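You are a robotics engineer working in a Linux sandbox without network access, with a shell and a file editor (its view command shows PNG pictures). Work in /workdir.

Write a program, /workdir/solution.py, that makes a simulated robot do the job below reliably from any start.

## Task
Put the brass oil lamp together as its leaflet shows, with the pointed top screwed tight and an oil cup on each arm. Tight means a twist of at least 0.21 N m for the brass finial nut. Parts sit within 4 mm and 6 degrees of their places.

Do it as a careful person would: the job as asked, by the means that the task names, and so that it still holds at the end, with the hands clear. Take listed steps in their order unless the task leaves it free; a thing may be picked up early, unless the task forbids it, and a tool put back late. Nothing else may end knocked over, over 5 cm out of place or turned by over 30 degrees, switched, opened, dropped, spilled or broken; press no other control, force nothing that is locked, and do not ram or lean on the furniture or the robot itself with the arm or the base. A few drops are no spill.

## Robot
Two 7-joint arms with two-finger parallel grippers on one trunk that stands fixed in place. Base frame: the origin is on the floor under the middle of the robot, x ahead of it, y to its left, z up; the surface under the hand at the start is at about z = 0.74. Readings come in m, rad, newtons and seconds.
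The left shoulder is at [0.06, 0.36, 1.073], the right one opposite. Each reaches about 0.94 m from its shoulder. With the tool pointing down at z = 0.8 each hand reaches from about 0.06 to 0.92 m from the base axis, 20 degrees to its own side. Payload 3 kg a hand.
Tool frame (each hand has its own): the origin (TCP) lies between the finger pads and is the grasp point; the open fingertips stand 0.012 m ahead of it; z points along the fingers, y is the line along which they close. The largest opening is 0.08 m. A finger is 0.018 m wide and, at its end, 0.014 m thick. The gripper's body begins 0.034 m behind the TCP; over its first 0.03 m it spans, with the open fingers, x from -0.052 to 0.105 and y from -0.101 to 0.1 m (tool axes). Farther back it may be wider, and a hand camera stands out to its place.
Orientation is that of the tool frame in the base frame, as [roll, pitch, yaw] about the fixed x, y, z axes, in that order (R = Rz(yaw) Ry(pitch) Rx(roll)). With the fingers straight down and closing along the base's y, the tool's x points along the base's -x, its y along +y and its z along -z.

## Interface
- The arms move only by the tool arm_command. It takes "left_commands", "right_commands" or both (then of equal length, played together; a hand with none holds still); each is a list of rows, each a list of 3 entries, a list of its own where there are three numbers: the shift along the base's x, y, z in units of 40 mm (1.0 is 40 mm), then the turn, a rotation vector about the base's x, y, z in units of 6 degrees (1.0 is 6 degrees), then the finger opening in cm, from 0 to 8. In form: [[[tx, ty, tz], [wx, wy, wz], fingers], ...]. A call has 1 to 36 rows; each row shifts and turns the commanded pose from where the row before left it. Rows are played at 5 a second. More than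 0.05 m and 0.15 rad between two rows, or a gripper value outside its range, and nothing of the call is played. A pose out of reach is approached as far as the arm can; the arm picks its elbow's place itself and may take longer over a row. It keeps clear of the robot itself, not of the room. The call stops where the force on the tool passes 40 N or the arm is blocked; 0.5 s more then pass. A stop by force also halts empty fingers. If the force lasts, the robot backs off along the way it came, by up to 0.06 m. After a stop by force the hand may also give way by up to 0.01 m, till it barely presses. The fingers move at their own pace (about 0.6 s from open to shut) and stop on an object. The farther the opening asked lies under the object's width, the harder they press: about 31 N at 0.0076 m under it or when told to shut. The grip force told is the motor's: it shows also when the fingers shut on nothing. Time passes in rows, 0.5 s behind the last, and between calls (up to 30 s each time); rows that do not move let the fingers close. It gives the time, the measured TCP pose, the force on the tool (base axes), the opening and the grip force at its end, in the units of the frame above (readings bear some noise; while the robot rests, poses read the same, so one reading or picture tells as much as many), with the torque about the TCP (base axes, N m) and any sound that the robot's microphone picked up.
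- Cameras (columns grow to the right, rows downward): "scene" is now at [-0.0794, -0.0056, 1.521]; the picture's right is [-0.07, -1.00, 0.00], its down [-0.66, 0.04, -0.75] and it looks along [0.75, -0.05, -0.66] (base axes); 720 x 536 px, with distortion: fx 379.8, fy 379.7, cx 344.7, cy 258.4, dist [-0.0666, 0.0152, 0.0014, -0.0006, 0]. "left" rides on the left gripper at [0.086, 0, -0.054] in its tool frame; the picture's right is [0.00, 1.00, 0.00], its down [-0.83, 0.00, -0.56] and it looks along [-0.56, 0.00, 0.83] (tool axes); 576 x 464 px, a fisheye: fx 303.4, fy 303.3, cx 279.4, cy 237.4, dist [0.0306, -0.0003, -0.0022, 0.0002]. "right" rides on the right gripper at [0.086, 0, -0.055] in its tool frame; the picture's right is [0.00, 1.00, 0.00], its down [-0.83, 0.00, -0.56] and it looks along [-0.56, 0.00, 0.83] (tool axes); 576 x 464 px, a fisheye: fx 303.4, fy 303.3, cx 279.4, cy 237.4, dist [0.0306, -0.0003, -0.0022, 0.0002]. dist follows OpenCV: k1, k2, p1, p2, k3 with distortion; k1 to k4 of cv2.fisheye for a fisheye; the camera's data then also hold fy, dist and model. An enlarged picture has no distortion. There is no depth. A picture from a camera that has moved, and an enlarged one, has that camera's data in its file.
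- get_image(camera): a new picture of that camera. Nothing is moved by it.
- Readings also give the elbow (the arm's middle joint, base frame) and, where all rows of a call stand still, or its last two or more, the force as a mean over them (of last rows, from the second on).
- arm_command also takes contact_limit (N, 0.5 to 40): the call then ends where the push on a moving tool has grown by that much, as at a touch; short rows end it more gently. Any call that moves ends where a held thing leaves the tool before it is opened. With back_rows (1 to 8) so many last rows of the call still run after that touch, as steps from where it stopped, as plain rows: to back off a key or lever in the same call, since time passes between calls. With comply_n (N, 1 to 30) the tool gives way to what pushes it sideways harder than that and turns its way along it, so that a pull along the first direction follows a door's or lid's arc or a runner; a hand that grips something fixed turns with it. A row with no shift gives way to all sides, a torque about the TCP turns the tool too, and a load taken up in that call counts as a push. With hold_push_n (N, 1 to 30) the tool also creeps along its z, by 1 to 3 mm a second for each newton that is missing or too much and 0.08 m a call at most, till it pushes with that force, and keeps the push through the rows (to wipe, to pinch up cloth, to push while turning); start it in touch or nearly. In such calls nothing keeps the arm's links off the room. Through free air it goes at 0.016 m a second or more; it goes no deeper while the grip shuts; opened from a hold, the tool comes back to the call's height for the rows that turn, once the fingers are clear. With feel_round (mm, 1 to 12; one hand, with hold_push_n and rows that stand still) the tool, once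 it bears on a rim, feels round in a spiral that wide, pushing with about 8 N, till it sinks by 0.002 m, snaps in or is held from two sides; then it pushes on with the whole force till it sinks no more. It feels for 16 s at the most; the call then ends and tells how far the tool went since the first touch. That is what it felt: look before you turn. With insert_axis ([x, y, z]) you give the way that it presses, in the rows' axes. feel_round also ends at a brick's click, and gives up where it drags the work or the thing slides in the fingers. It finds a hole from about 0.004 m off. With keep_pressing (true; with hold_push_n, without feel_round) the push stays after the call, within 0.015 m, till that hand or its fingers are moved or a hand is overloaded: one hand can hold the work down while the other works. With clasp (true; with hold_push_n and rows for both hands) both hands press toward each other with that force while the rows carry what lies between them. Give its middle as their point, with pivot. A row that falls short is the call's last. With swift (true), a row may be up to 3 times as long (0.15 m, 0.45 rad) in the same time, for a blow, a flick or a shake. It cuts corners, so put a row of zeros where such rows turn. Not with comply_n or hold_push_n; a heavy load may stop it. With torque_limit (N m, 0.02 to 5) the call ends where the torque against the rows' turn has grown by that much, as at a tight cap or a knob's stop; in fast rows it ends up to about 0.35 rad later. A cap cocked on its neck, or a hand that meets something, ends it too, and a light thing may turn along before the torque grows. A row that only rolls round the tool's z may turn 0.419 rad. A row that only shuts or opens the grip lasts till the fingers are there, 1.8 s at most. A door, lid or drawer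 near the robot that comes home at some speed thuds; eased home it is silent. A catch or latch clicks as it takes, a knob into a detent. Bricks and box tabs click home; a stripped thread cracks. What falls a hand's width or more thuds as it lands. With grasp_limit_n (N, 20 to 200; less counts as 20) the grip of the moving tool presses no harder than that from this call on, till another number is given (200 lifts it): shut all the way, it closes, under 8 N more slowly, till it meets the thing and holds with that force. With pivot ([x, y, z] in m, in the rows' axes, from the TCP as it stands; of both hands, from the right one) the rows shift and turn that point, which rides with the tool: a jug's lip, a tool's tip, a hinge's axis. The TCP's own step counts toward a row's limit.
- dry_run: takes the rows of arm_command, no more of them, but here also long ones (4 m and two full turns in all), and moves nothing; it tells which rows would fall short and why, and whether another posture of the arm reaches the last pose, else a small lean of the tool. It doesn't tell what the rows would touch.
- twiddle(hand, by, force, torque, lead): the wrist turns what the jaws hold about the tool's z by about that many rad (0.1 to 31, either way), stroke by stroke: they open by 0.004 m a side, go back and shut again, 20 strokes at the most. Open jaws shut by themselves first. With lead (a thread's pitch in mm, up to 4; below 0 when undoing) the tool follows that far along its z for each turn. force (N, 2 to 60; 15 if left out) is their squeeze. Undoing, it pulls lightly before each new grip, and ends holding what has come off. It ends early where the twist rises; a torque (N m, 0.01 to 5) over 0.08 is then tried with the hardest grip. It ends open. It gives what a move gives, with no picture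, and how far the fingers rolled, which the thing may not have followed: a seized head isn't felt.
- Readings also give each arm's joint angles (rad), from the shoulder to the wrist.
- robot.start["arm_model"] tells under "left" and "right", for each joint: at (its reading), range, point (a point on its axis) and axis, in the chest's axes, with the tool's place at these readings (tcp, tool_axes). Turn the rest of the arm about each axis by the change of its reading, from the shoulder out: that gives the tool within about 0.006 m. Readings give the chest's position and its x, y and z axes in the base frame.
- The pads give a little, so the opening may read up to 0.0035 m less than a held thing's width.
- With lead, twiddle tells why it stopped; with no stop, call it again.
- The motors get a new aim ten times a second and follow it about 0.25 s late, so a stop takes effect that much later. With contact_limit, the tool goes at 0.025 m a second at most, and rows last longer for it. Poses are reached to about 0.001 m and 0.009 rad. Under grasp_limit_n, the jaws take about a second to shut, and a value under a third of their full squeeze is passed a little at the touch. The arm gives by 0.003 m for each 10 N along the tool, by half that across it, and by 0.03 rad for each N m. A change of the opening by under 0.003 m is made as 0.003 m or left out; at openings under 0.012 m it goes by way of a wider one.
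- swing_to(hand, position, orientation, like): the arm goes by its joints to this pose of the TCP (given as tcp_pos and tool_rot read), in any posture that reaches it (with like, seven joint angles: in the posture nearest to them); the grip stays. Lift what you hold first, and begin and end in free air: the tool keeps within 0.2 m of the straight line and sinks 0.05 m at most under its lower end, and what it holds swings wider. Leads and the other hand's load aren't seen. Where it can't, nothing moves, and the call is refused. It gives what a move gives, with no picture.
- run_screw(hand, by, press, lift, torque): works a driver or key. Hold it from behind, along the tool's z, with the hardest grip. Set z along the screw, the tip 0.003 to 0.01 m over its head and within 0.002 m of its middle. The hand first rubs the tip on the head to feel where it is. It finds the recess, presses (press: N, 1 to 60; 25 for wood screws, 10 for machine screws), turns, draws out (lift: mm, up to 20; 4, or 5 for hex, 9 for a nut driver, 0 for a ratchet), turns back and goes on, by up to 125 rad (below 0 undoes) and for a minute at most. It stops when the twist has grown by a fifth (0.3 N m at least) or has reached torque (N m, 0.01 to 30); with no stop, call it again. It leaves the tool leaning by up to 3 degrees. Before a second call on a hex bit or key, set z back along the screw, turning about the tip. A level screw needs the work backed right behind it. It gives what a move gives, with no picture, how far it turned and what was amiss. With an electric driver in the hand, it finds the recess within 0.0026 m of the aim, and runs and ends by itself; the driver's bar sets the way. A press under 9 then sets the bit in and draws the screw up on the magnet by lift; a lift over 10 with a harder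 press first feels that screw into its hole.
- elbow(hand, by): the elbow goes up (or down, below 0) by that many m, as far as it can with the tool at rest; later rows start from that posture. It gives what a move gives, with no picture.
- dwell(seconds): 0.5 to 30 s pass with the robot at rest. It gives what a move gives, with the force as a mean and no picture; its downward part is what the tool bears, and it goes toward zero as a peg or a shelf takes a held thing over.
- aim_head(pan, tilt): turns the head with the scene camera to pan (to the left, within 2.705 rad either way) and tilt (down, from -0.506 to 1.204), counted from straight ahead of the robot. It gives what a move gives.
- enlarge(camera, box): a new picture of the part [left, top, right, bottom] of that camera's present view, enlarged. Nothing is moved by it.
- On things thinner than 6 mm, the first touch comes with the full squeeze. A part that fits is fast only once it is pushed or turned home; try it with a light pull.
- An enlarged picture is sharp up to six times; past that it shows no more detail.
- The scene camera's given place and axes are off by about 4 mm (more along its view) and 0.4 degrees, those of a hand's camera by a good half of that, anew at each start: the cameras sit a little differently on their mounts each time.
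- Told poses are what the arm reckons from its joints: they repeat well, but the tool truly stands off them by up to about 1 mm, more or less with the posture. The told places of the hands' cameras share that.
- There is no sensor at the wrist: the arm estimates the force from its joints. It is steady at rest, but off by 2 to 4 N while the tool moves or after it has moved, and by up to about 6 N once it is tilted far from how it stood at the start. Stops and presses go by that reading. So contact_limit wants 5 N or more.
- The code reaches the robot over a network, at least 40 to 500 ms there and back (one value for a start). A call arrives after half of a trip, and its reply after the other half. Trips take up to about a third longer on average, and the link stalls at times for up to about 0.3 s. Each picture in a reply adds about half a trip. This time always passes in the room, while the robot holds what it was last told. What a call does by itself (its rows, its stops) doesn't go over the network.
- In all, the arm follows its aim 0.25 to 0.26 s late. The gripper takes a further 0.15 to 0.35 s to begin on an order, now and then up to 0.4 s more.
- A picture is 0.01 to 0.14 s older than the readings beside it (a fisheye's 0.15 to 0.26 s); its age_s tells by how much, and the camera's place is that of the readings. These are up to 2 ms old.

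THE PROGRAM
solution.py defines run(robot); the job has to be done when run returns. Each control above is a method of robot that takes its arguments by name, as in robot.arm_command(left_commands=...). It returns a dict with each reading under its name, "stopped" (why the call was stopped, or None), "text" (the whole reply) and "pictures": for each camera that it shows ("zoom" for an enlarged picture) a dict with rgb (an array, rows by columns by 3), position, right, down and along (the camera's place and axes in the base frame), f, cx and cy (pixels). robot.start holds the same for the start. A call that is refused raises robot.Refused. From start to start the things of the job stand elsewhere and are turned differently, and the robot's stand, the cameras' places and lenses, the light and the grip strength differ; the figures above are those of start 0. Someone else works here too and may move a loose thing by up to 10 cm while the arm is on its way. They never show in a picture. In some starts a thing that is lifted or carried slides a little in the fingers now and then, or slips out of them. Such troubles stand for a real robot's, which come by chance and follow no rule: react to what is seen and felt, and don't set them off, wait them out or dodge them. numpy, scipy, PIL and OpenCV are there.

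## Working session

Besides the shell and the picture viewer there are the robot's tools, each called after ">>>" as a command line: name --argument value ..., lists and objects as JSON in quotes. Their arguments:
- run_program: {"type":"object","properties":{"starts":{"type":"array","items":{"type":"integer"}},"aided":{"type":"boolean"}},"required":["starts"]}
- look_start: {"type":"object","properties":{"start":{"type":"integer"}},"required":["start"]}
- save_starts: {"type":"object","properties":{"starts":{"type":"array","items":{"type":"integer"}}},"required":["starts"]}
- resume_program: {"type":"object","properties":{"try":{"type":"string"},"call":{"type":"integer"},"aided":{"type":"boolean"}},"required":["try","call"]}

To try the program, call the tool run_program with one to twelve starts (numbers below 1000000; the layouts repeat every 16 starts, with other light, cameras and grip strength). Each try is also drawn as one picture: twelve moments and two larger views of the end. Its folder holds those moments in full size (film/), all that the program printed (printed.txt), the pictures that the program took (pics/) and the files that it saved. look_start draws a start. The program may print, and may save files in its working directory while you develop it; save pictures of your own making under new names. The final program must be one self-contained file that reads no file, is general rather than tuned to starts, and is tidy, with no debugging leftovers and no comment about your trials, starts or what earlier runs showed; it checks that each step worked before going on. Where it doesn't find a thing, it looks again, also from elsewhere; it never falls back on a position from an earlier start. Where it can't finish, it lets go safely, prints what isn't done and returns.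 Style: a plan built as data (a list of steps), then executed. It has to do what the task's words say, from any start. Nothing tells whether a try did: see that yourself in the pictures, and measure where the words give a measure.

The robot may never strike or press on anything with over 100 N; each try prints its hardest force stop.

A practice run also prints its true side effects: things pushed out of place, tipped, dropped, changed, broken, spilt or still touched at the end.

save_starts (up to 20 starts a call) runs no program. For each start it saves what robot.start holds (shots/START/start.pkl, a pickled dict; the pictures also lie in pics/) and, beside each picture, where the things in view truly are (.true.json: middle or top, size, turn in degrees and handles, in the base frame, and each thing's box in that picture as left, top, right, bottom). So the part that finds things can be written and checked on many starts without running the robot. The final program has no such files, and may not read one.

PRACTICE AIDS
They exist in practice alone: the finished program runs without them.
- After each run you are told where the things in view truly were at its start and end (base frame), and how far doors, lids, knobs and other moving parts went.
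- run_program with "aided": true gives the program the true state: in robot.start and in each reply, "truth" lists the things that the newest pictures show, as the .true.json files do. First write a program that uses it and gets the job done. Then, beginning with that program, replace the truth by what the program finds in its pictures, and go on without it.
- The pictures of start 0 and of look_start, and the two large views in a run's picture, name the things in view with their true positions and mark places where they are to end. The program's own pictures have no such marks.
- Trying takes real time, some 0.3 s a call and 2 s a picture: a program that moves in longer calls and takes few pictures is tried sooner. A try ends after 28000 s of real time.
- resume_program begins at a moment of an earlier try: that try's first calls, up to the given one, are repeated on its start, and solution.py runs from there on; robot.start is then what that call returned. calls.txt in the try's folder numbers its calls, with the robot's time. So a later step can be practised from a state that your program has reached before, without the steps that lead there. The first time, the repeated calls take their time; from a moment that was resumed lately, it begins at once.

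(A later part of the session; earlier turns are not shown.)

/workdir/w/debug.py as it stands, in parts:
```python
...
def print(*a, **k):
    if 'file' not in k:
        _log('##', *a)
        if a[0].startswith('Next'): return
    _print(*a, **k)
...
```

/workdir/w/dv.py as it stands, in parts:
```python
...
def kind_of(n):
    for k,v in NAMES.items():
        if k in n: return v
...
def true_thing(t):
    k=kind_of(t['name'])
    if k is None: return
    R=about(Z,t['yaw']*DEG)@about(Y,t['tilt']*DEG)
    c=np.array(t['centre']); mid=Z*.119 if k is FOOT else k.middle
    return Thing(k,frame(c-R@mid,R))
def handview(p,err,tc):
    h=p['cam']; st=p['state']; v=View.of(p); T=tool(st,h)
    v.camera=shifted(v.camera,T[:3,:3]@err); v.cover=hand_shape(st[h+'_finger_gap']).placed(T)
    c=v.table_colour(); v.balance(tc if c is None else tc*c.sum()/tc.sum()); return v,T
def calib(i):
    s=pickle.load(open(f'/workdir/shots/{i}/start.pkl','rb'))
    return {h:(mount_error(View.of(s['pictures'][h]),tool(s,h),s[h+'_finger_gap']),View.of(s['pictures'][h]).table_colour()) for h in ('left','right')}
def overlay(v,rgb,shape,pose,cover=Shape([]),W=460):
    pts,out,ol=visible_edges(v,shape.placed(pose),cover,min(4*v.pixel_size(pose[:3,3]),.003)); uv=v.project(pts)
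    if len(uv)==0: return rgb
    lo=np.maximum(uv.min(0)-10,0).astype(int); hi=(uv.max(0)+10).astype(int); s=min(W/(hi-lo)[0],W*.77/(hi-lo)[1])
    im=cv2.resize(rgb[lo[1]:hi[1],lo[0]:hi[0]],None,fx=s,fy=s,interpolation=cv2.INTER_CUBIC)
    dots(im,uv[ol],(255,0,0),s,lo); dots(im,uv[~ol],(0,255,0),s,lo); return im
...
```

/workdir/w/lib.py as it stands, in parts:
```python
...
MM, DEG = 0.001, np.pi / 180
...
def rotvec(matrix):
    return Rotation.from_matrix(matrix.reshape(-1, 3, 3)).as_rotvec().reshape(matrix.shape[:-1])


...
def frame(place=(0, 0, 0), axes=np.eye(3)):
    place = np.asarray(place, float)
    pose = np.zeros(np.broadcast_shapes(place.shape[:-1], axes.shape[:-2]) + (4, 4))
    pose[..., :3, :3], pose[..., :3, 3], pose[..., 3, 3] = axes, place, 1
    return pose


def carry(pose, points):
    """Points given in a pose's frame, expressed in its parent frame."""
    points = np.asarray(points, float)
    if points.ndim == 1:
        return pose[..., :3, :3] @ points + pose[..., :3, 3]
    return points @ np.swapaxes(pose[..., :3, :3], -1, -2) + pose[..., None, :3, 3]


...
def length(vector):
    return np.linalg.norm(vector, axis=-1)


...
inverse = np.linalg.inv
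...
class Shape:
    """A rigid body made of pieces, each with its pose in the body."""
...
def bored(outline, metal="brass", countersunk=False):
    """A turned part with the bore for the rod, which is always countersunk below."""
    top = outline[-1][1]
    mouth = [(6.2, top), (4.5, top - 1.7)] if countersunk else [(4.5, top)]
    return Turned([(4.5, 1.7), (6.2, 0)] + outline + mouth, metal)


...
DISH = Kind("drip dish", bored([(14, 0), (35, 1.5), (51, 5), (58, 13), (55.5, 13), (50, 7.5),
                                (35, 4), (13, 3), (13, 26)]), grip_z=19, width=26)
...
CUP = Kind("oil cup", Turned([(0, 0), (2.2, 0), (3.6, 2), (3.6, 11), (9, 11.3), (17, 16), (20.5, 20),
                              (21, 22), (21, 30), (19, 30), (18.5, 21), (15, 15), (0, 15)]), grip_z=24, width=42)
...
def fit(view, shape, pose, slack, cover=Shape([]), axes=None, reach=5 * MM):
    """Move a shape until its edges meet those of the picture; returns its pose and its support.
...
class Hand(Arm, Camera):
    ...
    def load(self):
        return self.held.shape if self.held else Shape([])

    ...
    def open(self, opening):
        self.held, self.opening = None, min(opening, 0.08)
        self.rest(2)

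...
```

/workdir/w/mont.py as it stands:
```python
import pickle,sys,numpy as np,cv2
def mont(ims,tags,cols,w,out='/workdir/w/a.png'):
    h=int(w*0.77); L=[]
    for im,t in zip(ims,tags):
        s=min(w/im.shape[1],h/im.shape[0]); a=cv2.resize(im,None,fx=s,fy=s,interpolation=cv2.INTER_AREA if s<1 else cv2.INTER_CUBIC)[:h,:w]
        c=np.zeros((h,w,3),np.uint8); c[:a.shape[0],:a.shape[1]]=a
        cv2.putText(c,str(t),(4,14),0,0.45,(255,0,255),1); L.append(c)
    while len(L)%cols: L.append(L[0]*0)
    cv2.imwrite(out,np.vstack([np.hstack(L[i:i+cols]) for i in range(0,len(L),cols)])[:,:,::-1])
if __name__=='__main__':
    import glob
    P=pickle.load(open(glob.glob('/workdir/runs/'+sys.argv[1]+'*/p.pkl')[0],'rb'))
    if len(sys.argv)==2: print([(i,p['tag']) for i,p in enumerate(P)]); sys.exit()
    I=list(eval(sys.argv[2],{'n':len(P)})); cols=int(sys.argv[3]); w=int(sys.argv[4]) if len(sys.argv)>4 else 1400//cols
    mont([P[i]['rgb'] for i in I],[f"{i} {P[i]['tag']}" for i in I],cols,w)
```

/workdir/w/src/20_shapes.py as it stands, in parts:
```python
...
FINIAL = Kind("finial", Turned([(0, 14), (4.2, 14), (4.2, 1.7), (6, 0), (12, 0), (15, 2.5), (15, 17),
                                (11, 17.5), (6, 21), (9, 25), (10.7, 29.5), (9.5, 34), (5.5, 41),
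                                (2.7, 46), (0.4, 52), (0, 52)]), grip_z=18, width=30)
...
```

View /workdir/w/a.png

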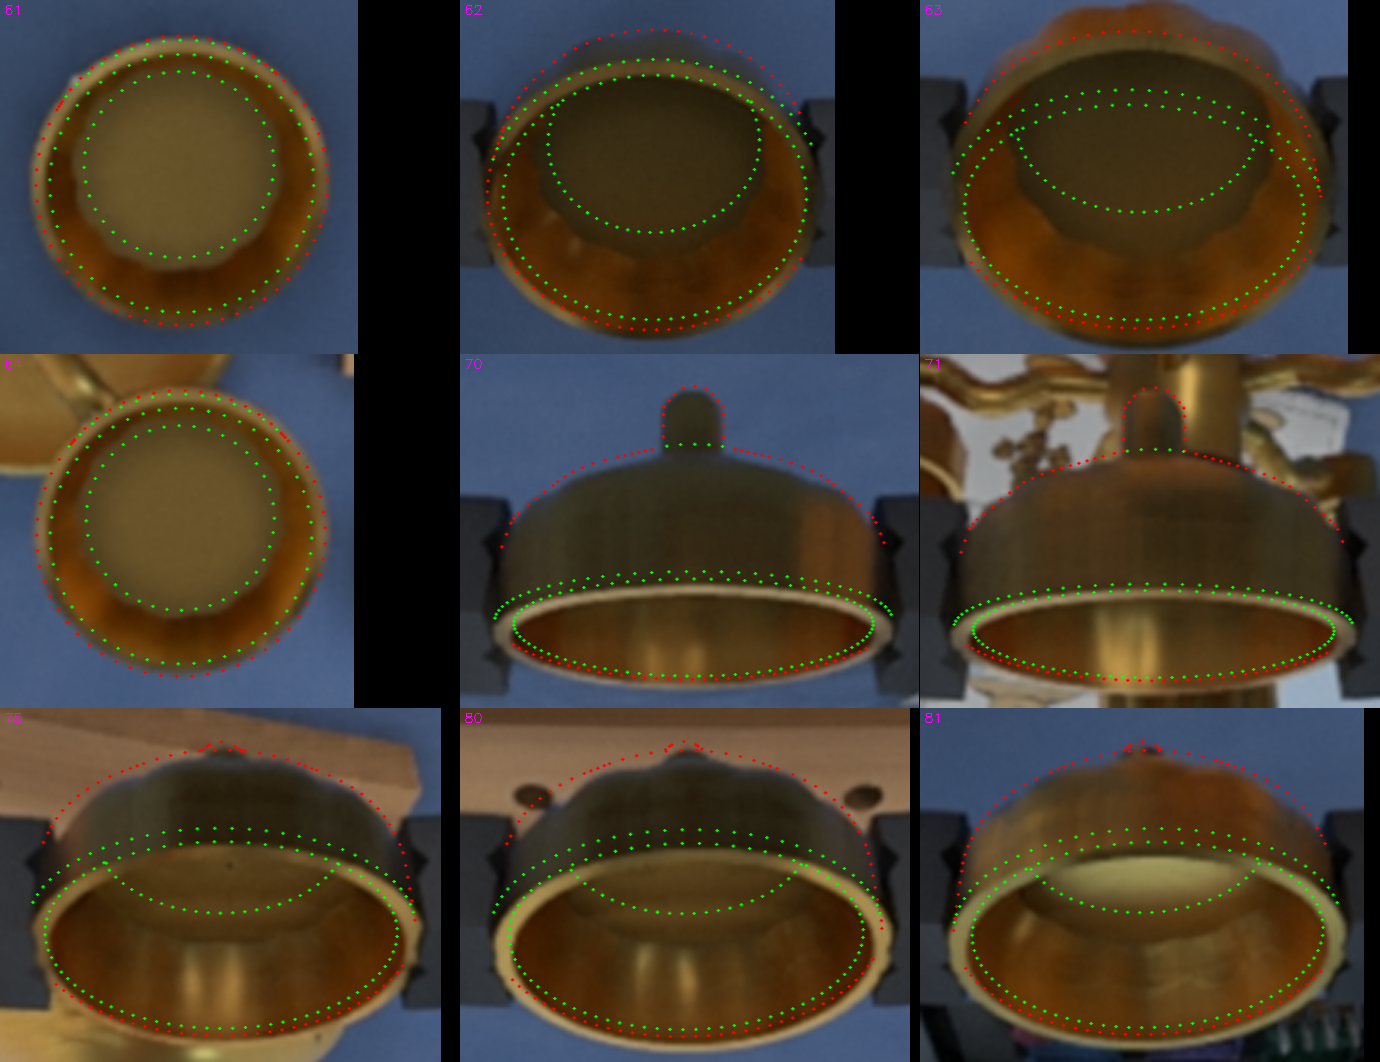

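```bash
cd /workdir && cat > w/t2.py <<'E'
from dv import *
import lib
P=load('013_start0'); C=calib(0)
print({t['name']:t['size'] for t in P[0]['state']['truth']})
def data(idx,k):
    D=[]
    for i in idx:
        p=P[i]; v,T=handview(p,*C[p['cam']])
        t=min([true_thing(t) for t in p['state']['truth'] if kind_of(t['name']) is k],key=lambda t:length(t.middle-carry(T,Z*.03)))
        D.append([i,v,T,t.pose,p['rgb']])
    return D
def opt(make,x,D,free):
    def score(x,show=False):
        k=Shape([(make(x),frame())]); s=0; out=[]
        for i,v,T,pose,rgb in D:
            q,sup=fit(v,k,pose,(1.5,1.5,.5,.7,.7,0),reach=2*MM); e=(q[:3,3]-pose[:3,3])/MM; a=length(rotvec(q[:3,:3]@pose[:3,:3].T))/DEG
            s+=sup-.01*e[2]**2-.003*(e[0]**2+e[1]**2)-.005*a*a; out.append(q)
            if show: print(i,round(sup,2),e.round(1),round(a,1))
        return (s/len(D),out) if show else s/len(D)
    x=np.array(x,float); best=score(x); score(x,1)
    for step in (1,1,.5,.5,.25):
        for j in free:
            for d in (step,-step):
                y=x.copy(); 
                for jj in np.atleast_1d(j): y.flat[jj]+=d
                s=score(y)
                if s>best+.001: x,best=y,s; break
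        print(round(best,3),x.tolist())
    _,Q=score(x,1)
    return [overlay(d[1],d[4],Shape([(make(x),frame())]),q,W=460) for d,q in zip(D,Q)]
D=data([10,11,5,12,13],DISH)
for d in D[3:]: d[3]=d[2]@inverse(D[1][2])@D[1][3]
ims=opt(lambda x:bored([tuple(a) for a in x]),[(14, 0), (35, 1), (52.5, 4), (58, 13), (55.5, 13), (50, 7.5),(35, 4), (13, 3), (13, 26)],D,[3,4,5,6,(7,9),8,10,11,15,(14,16)])
D=data([61,62,70,75,80,81,71],CUP)
ims+=opt(Turned,[(0, 0), (2.2, 0), (3.6, 2), (3.6, 11), (9, 11.8), (17, 17), (20.5, 22),(21, 26), (21, 31), (19, 31), (18.5, 23), (16, 17), (0, 17)],D,[7,8,9,10,11,12,13,14,16,(17,19),18,22,(23,25)])
mont(ims,range(20),3,460)
E
time python3 w/t2.py
```

```text
{'brass lamp foot': [0.132, 0.132, 0.238], 'brass bell collar': [0.046, 0.046, 0.026], 'brass drip dish': [0.116, 0.113, 0.026], 'brass vase stem': [0.037, 0.037, 0.05], 'copper ball bead': [0.034, 0.034, 0.026], 'five-armed brass bracket': [0.136, 0.13, 0.024], 'copper reel stem': [0.03, 0.03, 0.032], 'brass oil cup': [0.042, 0.042, 0.03], 'brass finial nut': [0.03, 0.03, 0.052]}
10 0.65 [-0.5  1.6 -0.7] 0.3
11 0.51 [ 0.2 -0.4 -0.5] 0.7
5 0.57 [ 0.3  1.7 -0.2] 0.3
12 0.6 [ 1.1 -0.4 -0.3] 0.4
13 0.67 [1.9 0.2 0.3] 0.4
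0.677 [[14.0, 0.0], [35.0, 1.0], [51.5, 5.0], [58.0, 12.0], [55.5, 12.0], [49.0, 8.5], [35.0, 4.0], [12.0, 3.0], [12.0, 26.0]]
0.693 [[14.0, 0.0], [35.0, 1.0], [52.5, 5.0], [58.0, 12.0], [56.5, 12.0], [49.0, 8.5], [35.0, 4.0], [12.0, 3.0], [12.0, 26.0]]
0.714 [[14.0, 0.0], [35.0, 1.0], [53.0, 4.5], [58.0, 12.0], [57.0, 12.0], [49.0, 8.5], [35.0, 4.0], [12.5, 3.0], [12.5, 26.0]]
0.721 [[14.0, 0.0], [35.0, 1.0], [52.5, 4.5], [58.0, 12.0], [57.0, 12.0], [49.0, 8.5], [35.0, 4.0], [12.5, 3.0], [12.5, 26.0]]
0.722 [[14.0, 0.0], [35.0, 1.0], [52.25, 4.5], [58.0, 12.0], [57.0, 12.0], [49.0, 8.5], [35.0, 4.0], [12.5, 3.0], [12.5, 26.0]]
10 0.78 [-0.2  1.4 -0. ] 0.1
11 0.63 [0.5 1.2 0. ] 0.3
5 0.68 [0.9 1.5 0.2] 0.3
12 0.74 [1.  1.  0.1] 0.4
13 0.83 [1.  1.8 0.4] 0.4
61 0.84 [ 0.2 -0.3  0.2] 0.1
62 0.55 [0.9 0.1 0.2] 0.0
70 0.88 [ 0.4 -0.2  0.1] 0.2
75 0.46 [0.5 0.9 0.2] 0.2
80 0.54 [1.1 0.6 0.6] 0.4
81 0.74 [0.1 0.1 0.9] 0.5
71 0.57 [-0.2 -0.2 -0. ] 0.3
0.672 [[0.0, 0.0], [2.2, 0.0], [3.6, 2.0], [3.6, 12.0], [8.0, 11.8], [17.0, 17.0], [20.5, 21.0], [21.0, 26.0], [21.0, 31.0], [19.0, 31.0], [18.5, 23.0], [16.0, 18.0], [0.0, 18.0]]
0.675 [[0.0, 0.0], [2.2, 0.0], [3.6, 2.0], [3.6, 12.0], [8.0, 11.8], [17.0, 17.0], [20.5, 21.0], [21.0, 26.0], [21.0, 31.0], [19.0, 31.0], [18.5, 23.0], [16.0, 19.0], [0.0, 19.0]]
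0.689 [[0.0, 0.0], [2.2, 0.0], [3.6, 2.0], [3.6, 12.0], [8.0, 11.8], [16.5, 17.0], [20.5, 21.0], [21.0, 26.0], [21.0, 31.5], [19.5, 31.5], [18.5, 23.0], [16.0, 19.0], [0.0, 19.0]]
0.691 [[0.0, 0.0], [2.2, 0.0], [3.6, 2.0], [3.6, 12.0], [7.5, 11.8], [16.5, 17.0], [20.5, 21.0], [21.0, 26.0], [21.0, 31.5], [19.5, 31.5], [18.5, 23.0], [16.0, 19.0], [0.0, 19.0]]
0.699 [[0.0, 0.0], [2.2, 0.0], [3.6, 2.0], [3.6, 12.0], [7.5, 11.8], [16.5, 17.0], [20.5, 21.0], [21.0, 26.0], [21.25, 31.5], [19.25, 31.5], [18.5, 23.0], [16.0, 19.0], [0.0, 19.0]]
61 0.87 [ 0.1 -0.3 -0.2] 0.0
62 0.66 [ 0.5 -0.4  0.1] 0.3
70 0.92 [ 0.6 -0.2 -0.4] 0.4
75 0.47 [ 0.5  0.7 -0.1] 0.3
80 0.56 [0.9 0.6 0.2] 0.2
81 0.84 [0.1 0.2 0.4] 0.1
71 0.59 [-0.7 -0.1 -0.4] 0.2
real	0m32.212s
user	0m32.261s
sys	0m0.140s
```

View /workdir/w/a.png

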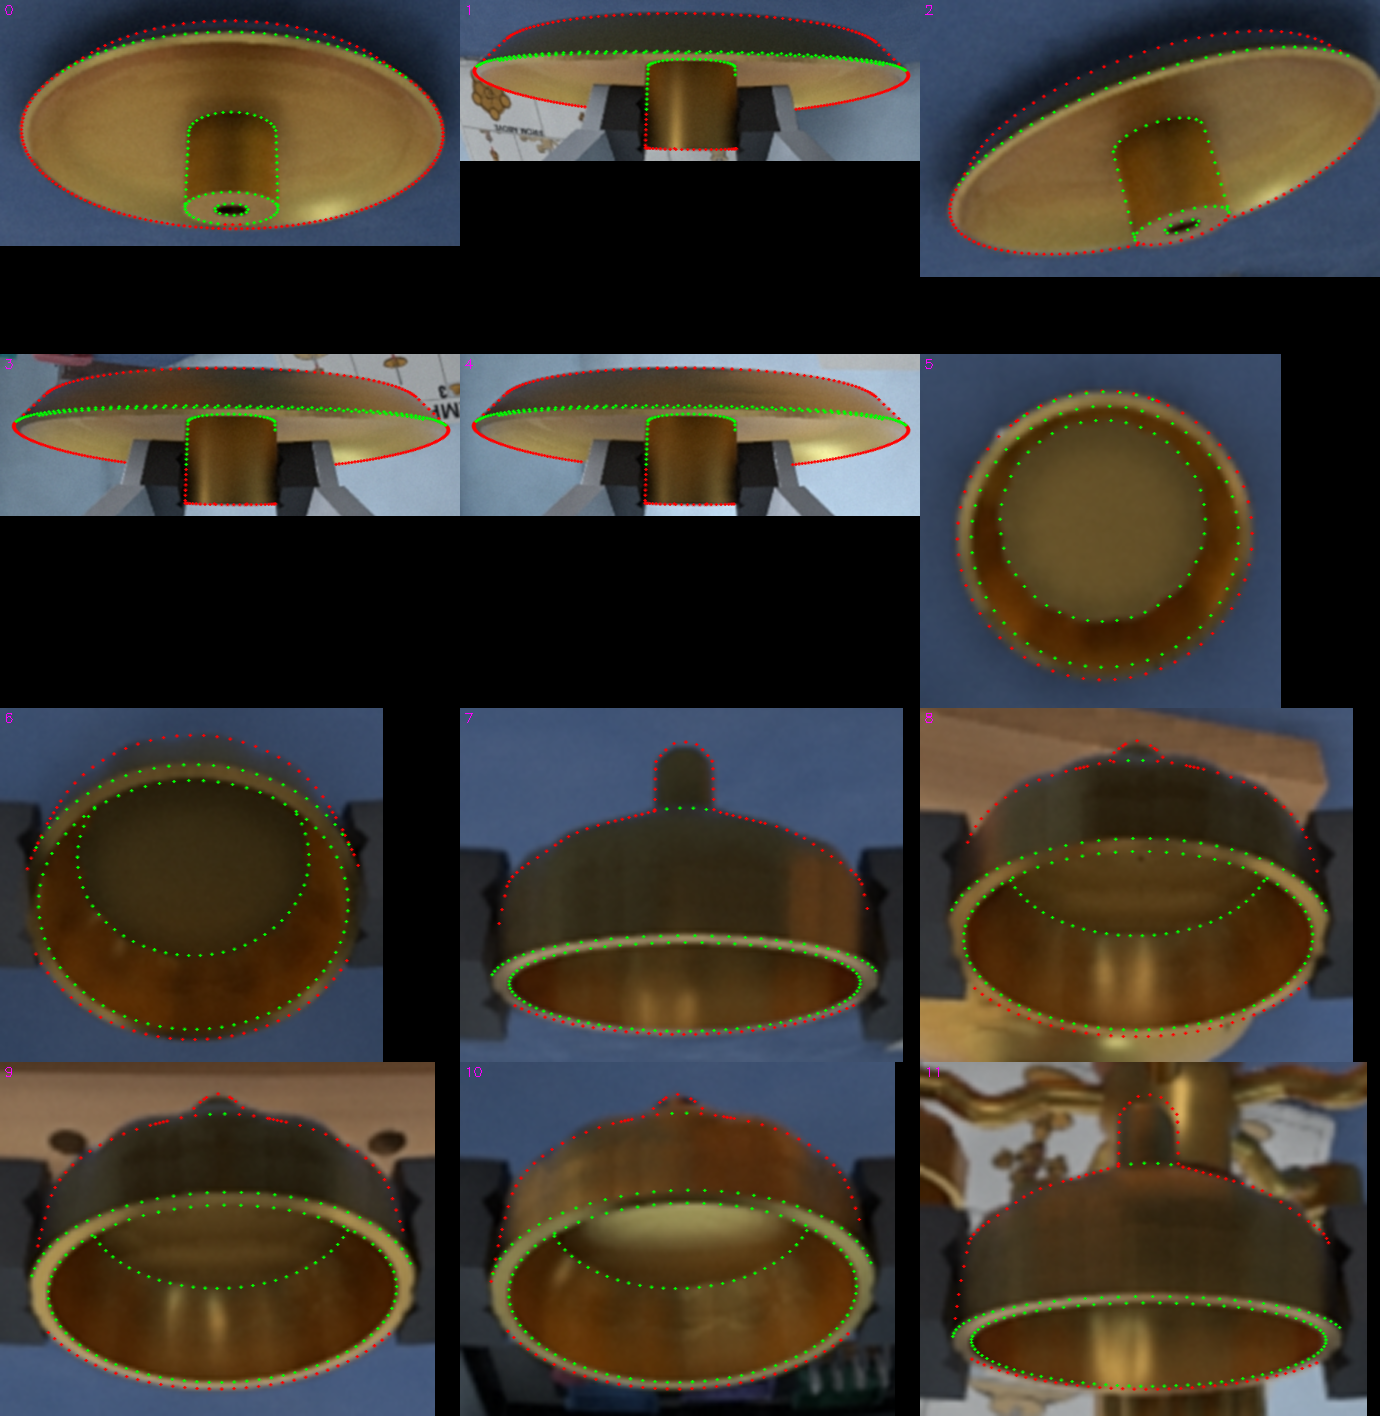

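```bash
cd /workdir && sed -n 180,335p runs/013_start0/log.txt | cut -c1-150 | grep -v "move\|bearing\|stopped" | head -70; python3 w/mont.py 013_start0 '[37,38,39,40,41,42,43,52,53]' 3
```

```text
 349.0 c145 p36 PICK finial left (0.5731 0.3174 0.7555 y321 t33.0) cost 2.4
 360.0 c148 p37   found finial(z-0.3 az144) [0.563 0.325] 0.61
 367.7 c151 p37   shut 0.0292 31.3 [-1.3  2.1 -0.2]
 370.3 c153 p38   load finial sup 0.61 padin [-1.7  0.4 15.1] uptilt -72.6 ERR [ 2.1 -1.5 -0.5] truetilt 106
 370.3 c153 p38 SET_DOWN 
 383.6 c158 p39   found oil cup [ 0.609 -0.004] 0.68; finial [0.68 0.12] 0.57
 383.6 c158 p39 PICK finial right (0.6801 0.1196 0.7580 y60 t8.0) cost 0.0
 400.4 c162 p40   found finial [0.681 0.12 ] 0.52
 408.9 c165 p40   shut 0.0292 30.3 [-0.6  0.3 -0.3]
 411.6 c167 p41   load finial sup 0.76 padin [ 0.5  0.9 16.8] uptilt 2.5 ERR [-0.5 -1.6  1.4] truetilt 0
 417.3 c170 p42   sight True [ 0.738 -0.101  0.74 ] yaw 60.3 sup 0.61 ERR [ 0.1 -1.6  0. ] truetilt 0
 417.3 c170 p42   load finial sup 0.76 padin [-0.   0.8 16.8] uptilt 2.3 ERR [-0.4 -1.   0.8] truetilt 5
 421.7 c173 p43   load finial sup 0.72 padin [ 0.1  0.9 16.4] uptilt 2.0 ERR [-0.9 -0.7  1.2] truetilt 5
 421.7 c173 p43   sight True [ 0.738 -0.1    0.74 ] yaw 60.3 sup 0.56 ERR [-0.2 -1.1  0. ] truetilt 0
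 423.5 c174 p43   lined up True [ 0.738 -0.1    0.74 ] ERR [-0.2 -1.1  0. ] truetilt 0
 430.6 c179 p44   sight True [ 0.738 -0.101  0.74 ] yaw 60.7 sup 0.63 ERR [-0.4 -1.8  0. ] truetilt 0
 430.6 c179 p44   load finial sup 0.80 padin [-0.1  0.1 16.4] uptilt -6.7 ERR [-1.7 -1.4  1.3] truetilt 2
 434.9 c182 p45   load finial sup 0.70 padin [ 0.6  0.4 16.2] uptilt -7.3 ERR [-2.  -1.6  2.5] truetilt 6
 434.9 c182 p45   sight True [ 0.737 -0.1    0.74 ] yaw 60.7 sup 0.59 ERR [-1.  -1.2  0. ] truetilt 0
 436.7 c183 p45   lined up True [ 0.737 -0.1    0.74 ] ERR [-1.  -1.2  0. ] truetilt 0
 443.6 c188 p46   sight True [ 0.737 -0.1    0.74 ] yaw 60.4 sup 0.66 ERR [-0.3 -1.   0. ] truetilt 0
 443.6 c188 p46   load finial sup 0.78 padin [ 0.3  0.  16.3] uptilt -9.1 ERR [-2.  -0.8  1.7] truetilt 5
 447.9 c191 p47   load finial sup 0.66 padin [ 0.4  0.3 16.3] uptilt -9.2 ERR [-2.3 -1.   2.8] truetilt 7
 447.9 c191 p47   sight True [ 0.737 -0.1    0.74 ] yaw 60.6 sup 0.62 ERR [-0.1 -1.2  0. ] truetilt 0
 449.8 c192 p47   lined up True [ 0.737 -0.1    0.74 ] ERR [-0.1 -1.2  0. ] truetilt 0
 456.6 c197 p48   sight True [ 0.737 -0.101  0.74 ] yaw 60.6 sup 0.64 ERR [ 0.4 -1.8  0. ] truetilt 0
 456.6 c197 p48   load finial sup 0.71 padin [ 0.3 -0.  16.7] uptilt -11.8 ERR [-0.6 -0.8  1.3] truetilt 0
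 460.9 c200 p49   load finial sup 0.69 padin [ 0.8  0.3 16.4] uptilt -12.8 ERR [-1.1 -0.8  1.7] truetilt 3
 460.9 c200 p49   sight True [ 0.737 -0.1    0.74 ] yaw 60.7 sup 0.60 ERR [-0.2 -1.4  0. ] truetilt 0
 462.7 c201 p49   lined up True [ 0.737 -0.1    0.74 ] ERR [-0.2 -1.4  0. ] truetilt 0
 471.6 c206 p50   sight True [ 0.739 -0.1    0.74 ] yaw 60.1 sup 0.63 ERR [ 1.6 -1.2  0. ] truetilt 0
 471.6 c206 p50   load finial sup 0.78 padin [ 0.2 -0.1 17.1] uptilt -14.0 ERR [-0.6 -0.6  0.7] truetilt 0
 475.9 c209 p51   load finial sup 0.62 padin [ 0.3 -0.3 17.3] uptilt -15.2 ERR [-0.6 -0.4  1.5] truetilt 1
 475.9 c209 p51   sight True [ 0.738 -0.1    0.74 ] yaw 60.6 sup 0.56 ERR [ 0.5 -1.2  0. ] truetilt 0
 477.7 c210 p51   lined up True [ 0.738 -0.1    0.74 ] ERR [ 0.5 -1.2  0. ] truetilt 0
 484.1 c214 p52   evidence finial 0.63 ERR [ 0.5 -1.2  0. ] truetilt 0
 484.1 c214 p52 ## Next: screw the finial tight.
 487.9 c216 p53   sight True [ 0.737 -0.101  0.74 ] yaw 60.7 sup 0.66 ERR [ 0.1 -1.8  0. ] truetilt 0
 558.7 c219 p53    TXT fingers rolled: 17.802
 558.7 c219 p53    TXT strokes: 7
 622.0 c220 p53    TXT fingers rolled: 15.882
 622.0 c220 p53    TXT strokes: 6
 631.4 c223 p53   shut 0.0275 31.1 [-0.7 -1.  -0.9]
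 637.9 c227 p53   twist_held -0.08
 639.5 c228 p53   shut 0.0275 31.4 [-0.8 -1.7 -0.6]
 646.5 c232 p53   twist_held 0.0
 648.1 c233 p53   shut 0.0275 31.1 [ 0.4 -0.1 -0.8]
 654.9 c237 p53   twist_held 0.02999999999999997
 656.5 c238 p53   shut 0.0275 30.9 [-0.4 -0.1 -2.4]
 663.1 c242 p53   twist_held 0.09000000000000001
 664.7 c243 p53   shut 0.0275 30.9 [ 0.2  1.3 -1.5]
 671.2 c247 p53   twist_held -0.010000000000000009
 672.9 c248 p53   shut 0.0275 31.8 [-0.8  0.9 -2.1]
 679.4 c252 p53   twist_held -0.050000000000000044
 681.0 c253 p53   shut 0.0275 31.2 [ 0.5  0.2 -1.1]
 687.7 c257 p53   twist_held 0.03
 689.5 c258 p53   shut 0.0275 30.7 [ 0.5  3.3 -1.9]
 695.9 c262 p53   twist_held 0.0
 698.9 c264 p54   sight True [ 0.737 -0.1    0.74 ] yaw 60.4 sup 0.66 ERR [-1.5 -0.7  0. ] truetilt 0
 698.9 c264 p54 ## Setback: the finial is not tight yet.
 698.9 c264 p54 STAND_BACK 
 706.0 c266 p54 SURVEY 
 707.1 c269 p56   sight True [ 0.737 -0.101  0.74 ] yaw 60.7 sup 0.63 ERR [-0.8 -2.4  0. ] truetilt 0
 707.1 c269 p56   evidence finial 0.82 ERR [-0.8 -2.4  0. ] truetilt 0
 707.1 c269 p56   evidence finial 0.82 ERR [-0.8 -2.4  0. ] truetilt 0
 707.1 c270 p57   found oil cup [ 0.548 -0.125] 0.67; oil cup [ 0.608 -0.004] 0.75
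 707.1 c271 p58   found oil cup [ 0.554 -0.346] 0.76; oil cup [ 0.548 -0.125] 0.71; oil cup [ 0.617 -0.497] 0.79; oil cup [ 0.608 -0.004] 0.75; oil cu
 707.1 c271 p58 ## Next: screw the finial tight.
 738.1 c273 p59   sight True [ 0.737 -0.1    0.74 ] yaw 60.7 sup 0.67 ERR [-0.6 -1.4  0. ] truetilt 0
 761.7 c276 p59    TXT fingers rolled: 2.042
```

View /workdir/w/a.png

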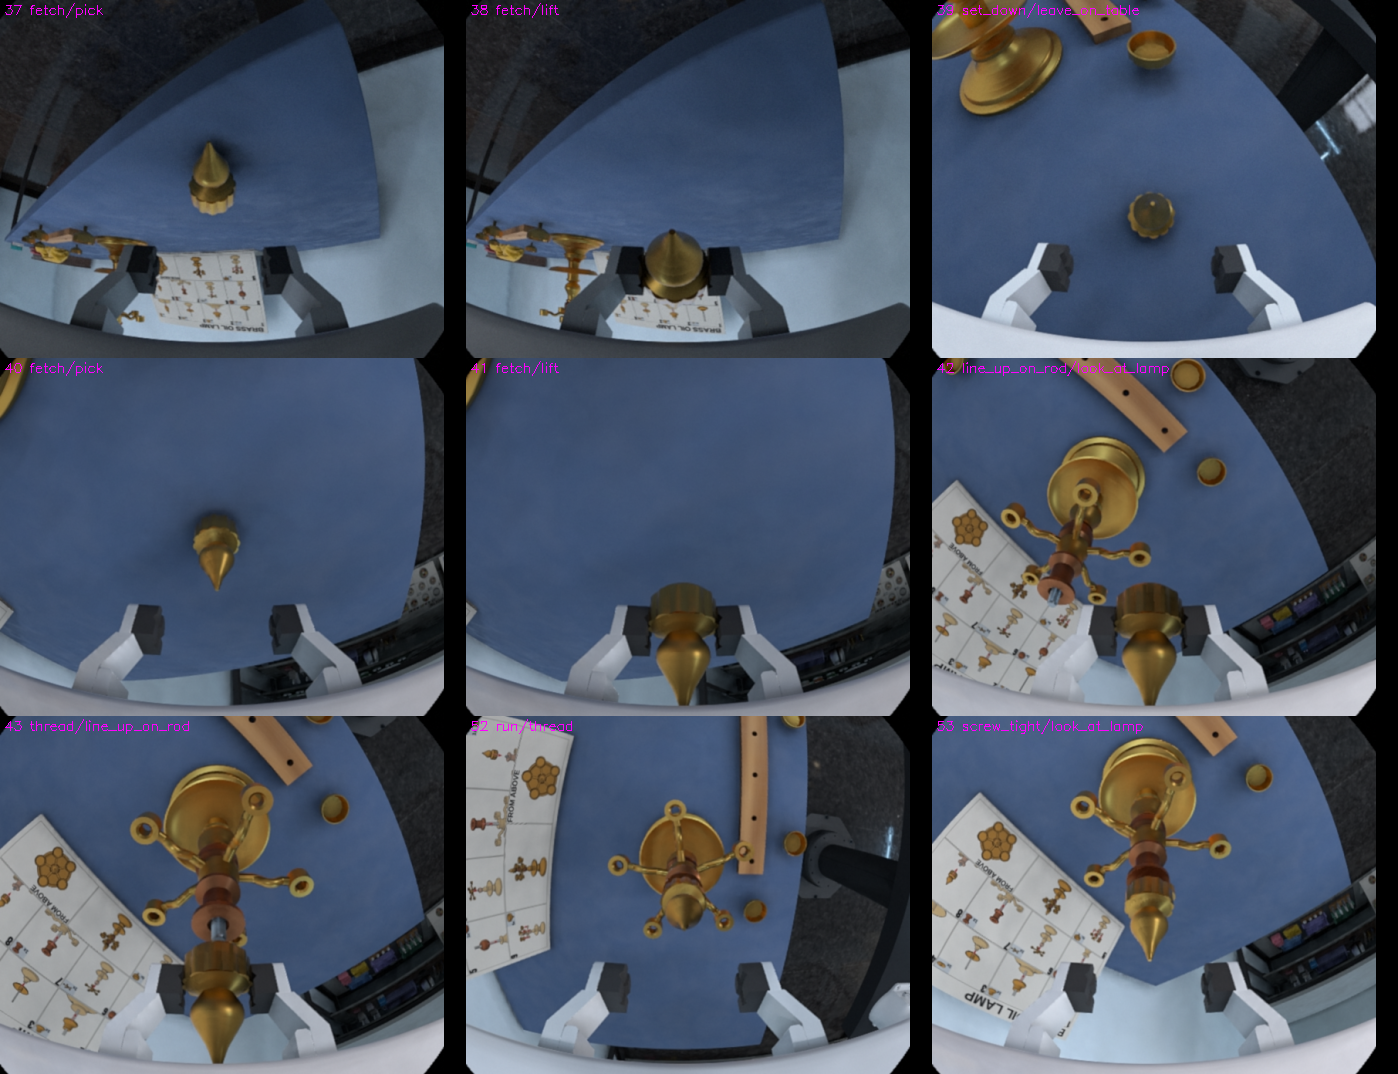

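```bash
cd /workdir && python3 - <<'E'
s=open('w/t2.py').read()
s=s[:s.index("D=data([10")]
open('w/optshape.py','w').write(s.replace("print({t['name']:t['size'] for t in P[0]['state']['truth']})\n",""))
E
cat > w/t2.py <<'E'
from optshape import *
D=data([39,40,41,42,44,48,53,59],FINIAL)
ims=opt(Turned,FINIAL.body.outline/MM,D,[8,10,11,12,13,14,15,16,17,18,19,20,21,22,23,24,25,26,27])
mont(ims,range(20),4,350)
E
time python3 w/t2.py
```

```text
39 0.73 [ 0.1 -0.4  0. ] 0.1
40 0.72 [ 0.6 -0.  -0. ] 0.1
41 0.73 [0.8 0.3 0.2] 0.2
42 0.79 [ 0.4 -0.2  0.1] 0.1
44 0.66 [0.6 1.  0. ] 0.1
48 0.68 [0.4 0.2 0.2] 0.2
53 0.58 [ 0.7 -0.2  0.2] 0.1
59 0.59 [0.2 0.3 0.1] 0.1
0.759 [[0.0, 14.0], [4.2, 14.0], [4.2, 1.7], [6.0, 0.0], [12.0, 0.0], [15.0, 3.5], [15.0, 17.0], [12.0, 17.5], [7.0, 21.0], [10.0, 25.0], [10.7, 30.5], [9.5, 35.0], [5.5, 41.0], [3.7, 45.0], [0.4, 52.0], [0.0, 52.0]]
0.762 [[0.0, 14.0], [4.2, 14.0], [4.2, 1.7], [6.0, 0.0], [12.0, 0.0], [15.0, 3.5], [15.0, 17.0], [13.0, 17.5], [7.0, 21.0], [10.0, 25.0], [10.7, 31.5], [9.5, 35.0], [5.5, 41.0], [3.7, 45.0], [0.4, 52.0], [0.0, 52.0]]
0.793 [[0.0, 14.0], [4.2, 14.0], [4.2, 1.7], [6.0, 0.0], [11.5, 0.0], [14.5, 3.5], [15.0, 17.0], [13.0, 17.5], [7.0, 21.0], [10.0, 25.5], [11.2, 31.0], [9.5, 35.0], [5.5, 41.0], [3.7, 45.0], [0.4, 52.0], [0.0, 52.0]]
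0.793 [[0.0, 14.0], [4.2, 14.0], [4.2, 1.7], [6.0, 0.0], [11.5, 0.0], [14.5, 3.5], [15.0, 17.0], [13.0, 17.5], [7.0, 21.0], [10.0, 25.5], [11.2, 31.0], [9.5, 35.0], [5.5, 41.0], [3.7, 45.0], [0.4, 52.0], [0.0, 52.0]]
0.795 [[0.0, 14.0], [4.2, 14.0], [4.2, 1.7], [6.0, 0.0], [11.5, 0.0], [14.5, 3.5], [15.0, 17.0], [13.0, 17.5], [7.0, 21.0], [10.0, 25.5], [11.2, 31.0], [9.5, 34.75], [5.5, 41.0], [3.7, 45.0], [0.4, 52.0], [0.0, 52.0]]
39 0.8 [ 0.1 -0.1  0. ] 0.1
40 0.79 [ 0.4 -0.6 -0.1] 0.1
41 0.9 [ 0.3 -0.5  0.3] 0.2
42 0.9 [ 0.1 -0.5 -0. ] 0.1
44 0.89 [-0.1  0.3 -0.1] 0.2
48 0.78 [-0.3 -0.3  0.1] 0.1
53 0.65 [ 0.6 -0.3  0.1] 0.1
59 0.66 [-0.1  0.1  0. ] 0.1
real	0m28.364s
user	0m28.393s
sys	0m0.148s
```

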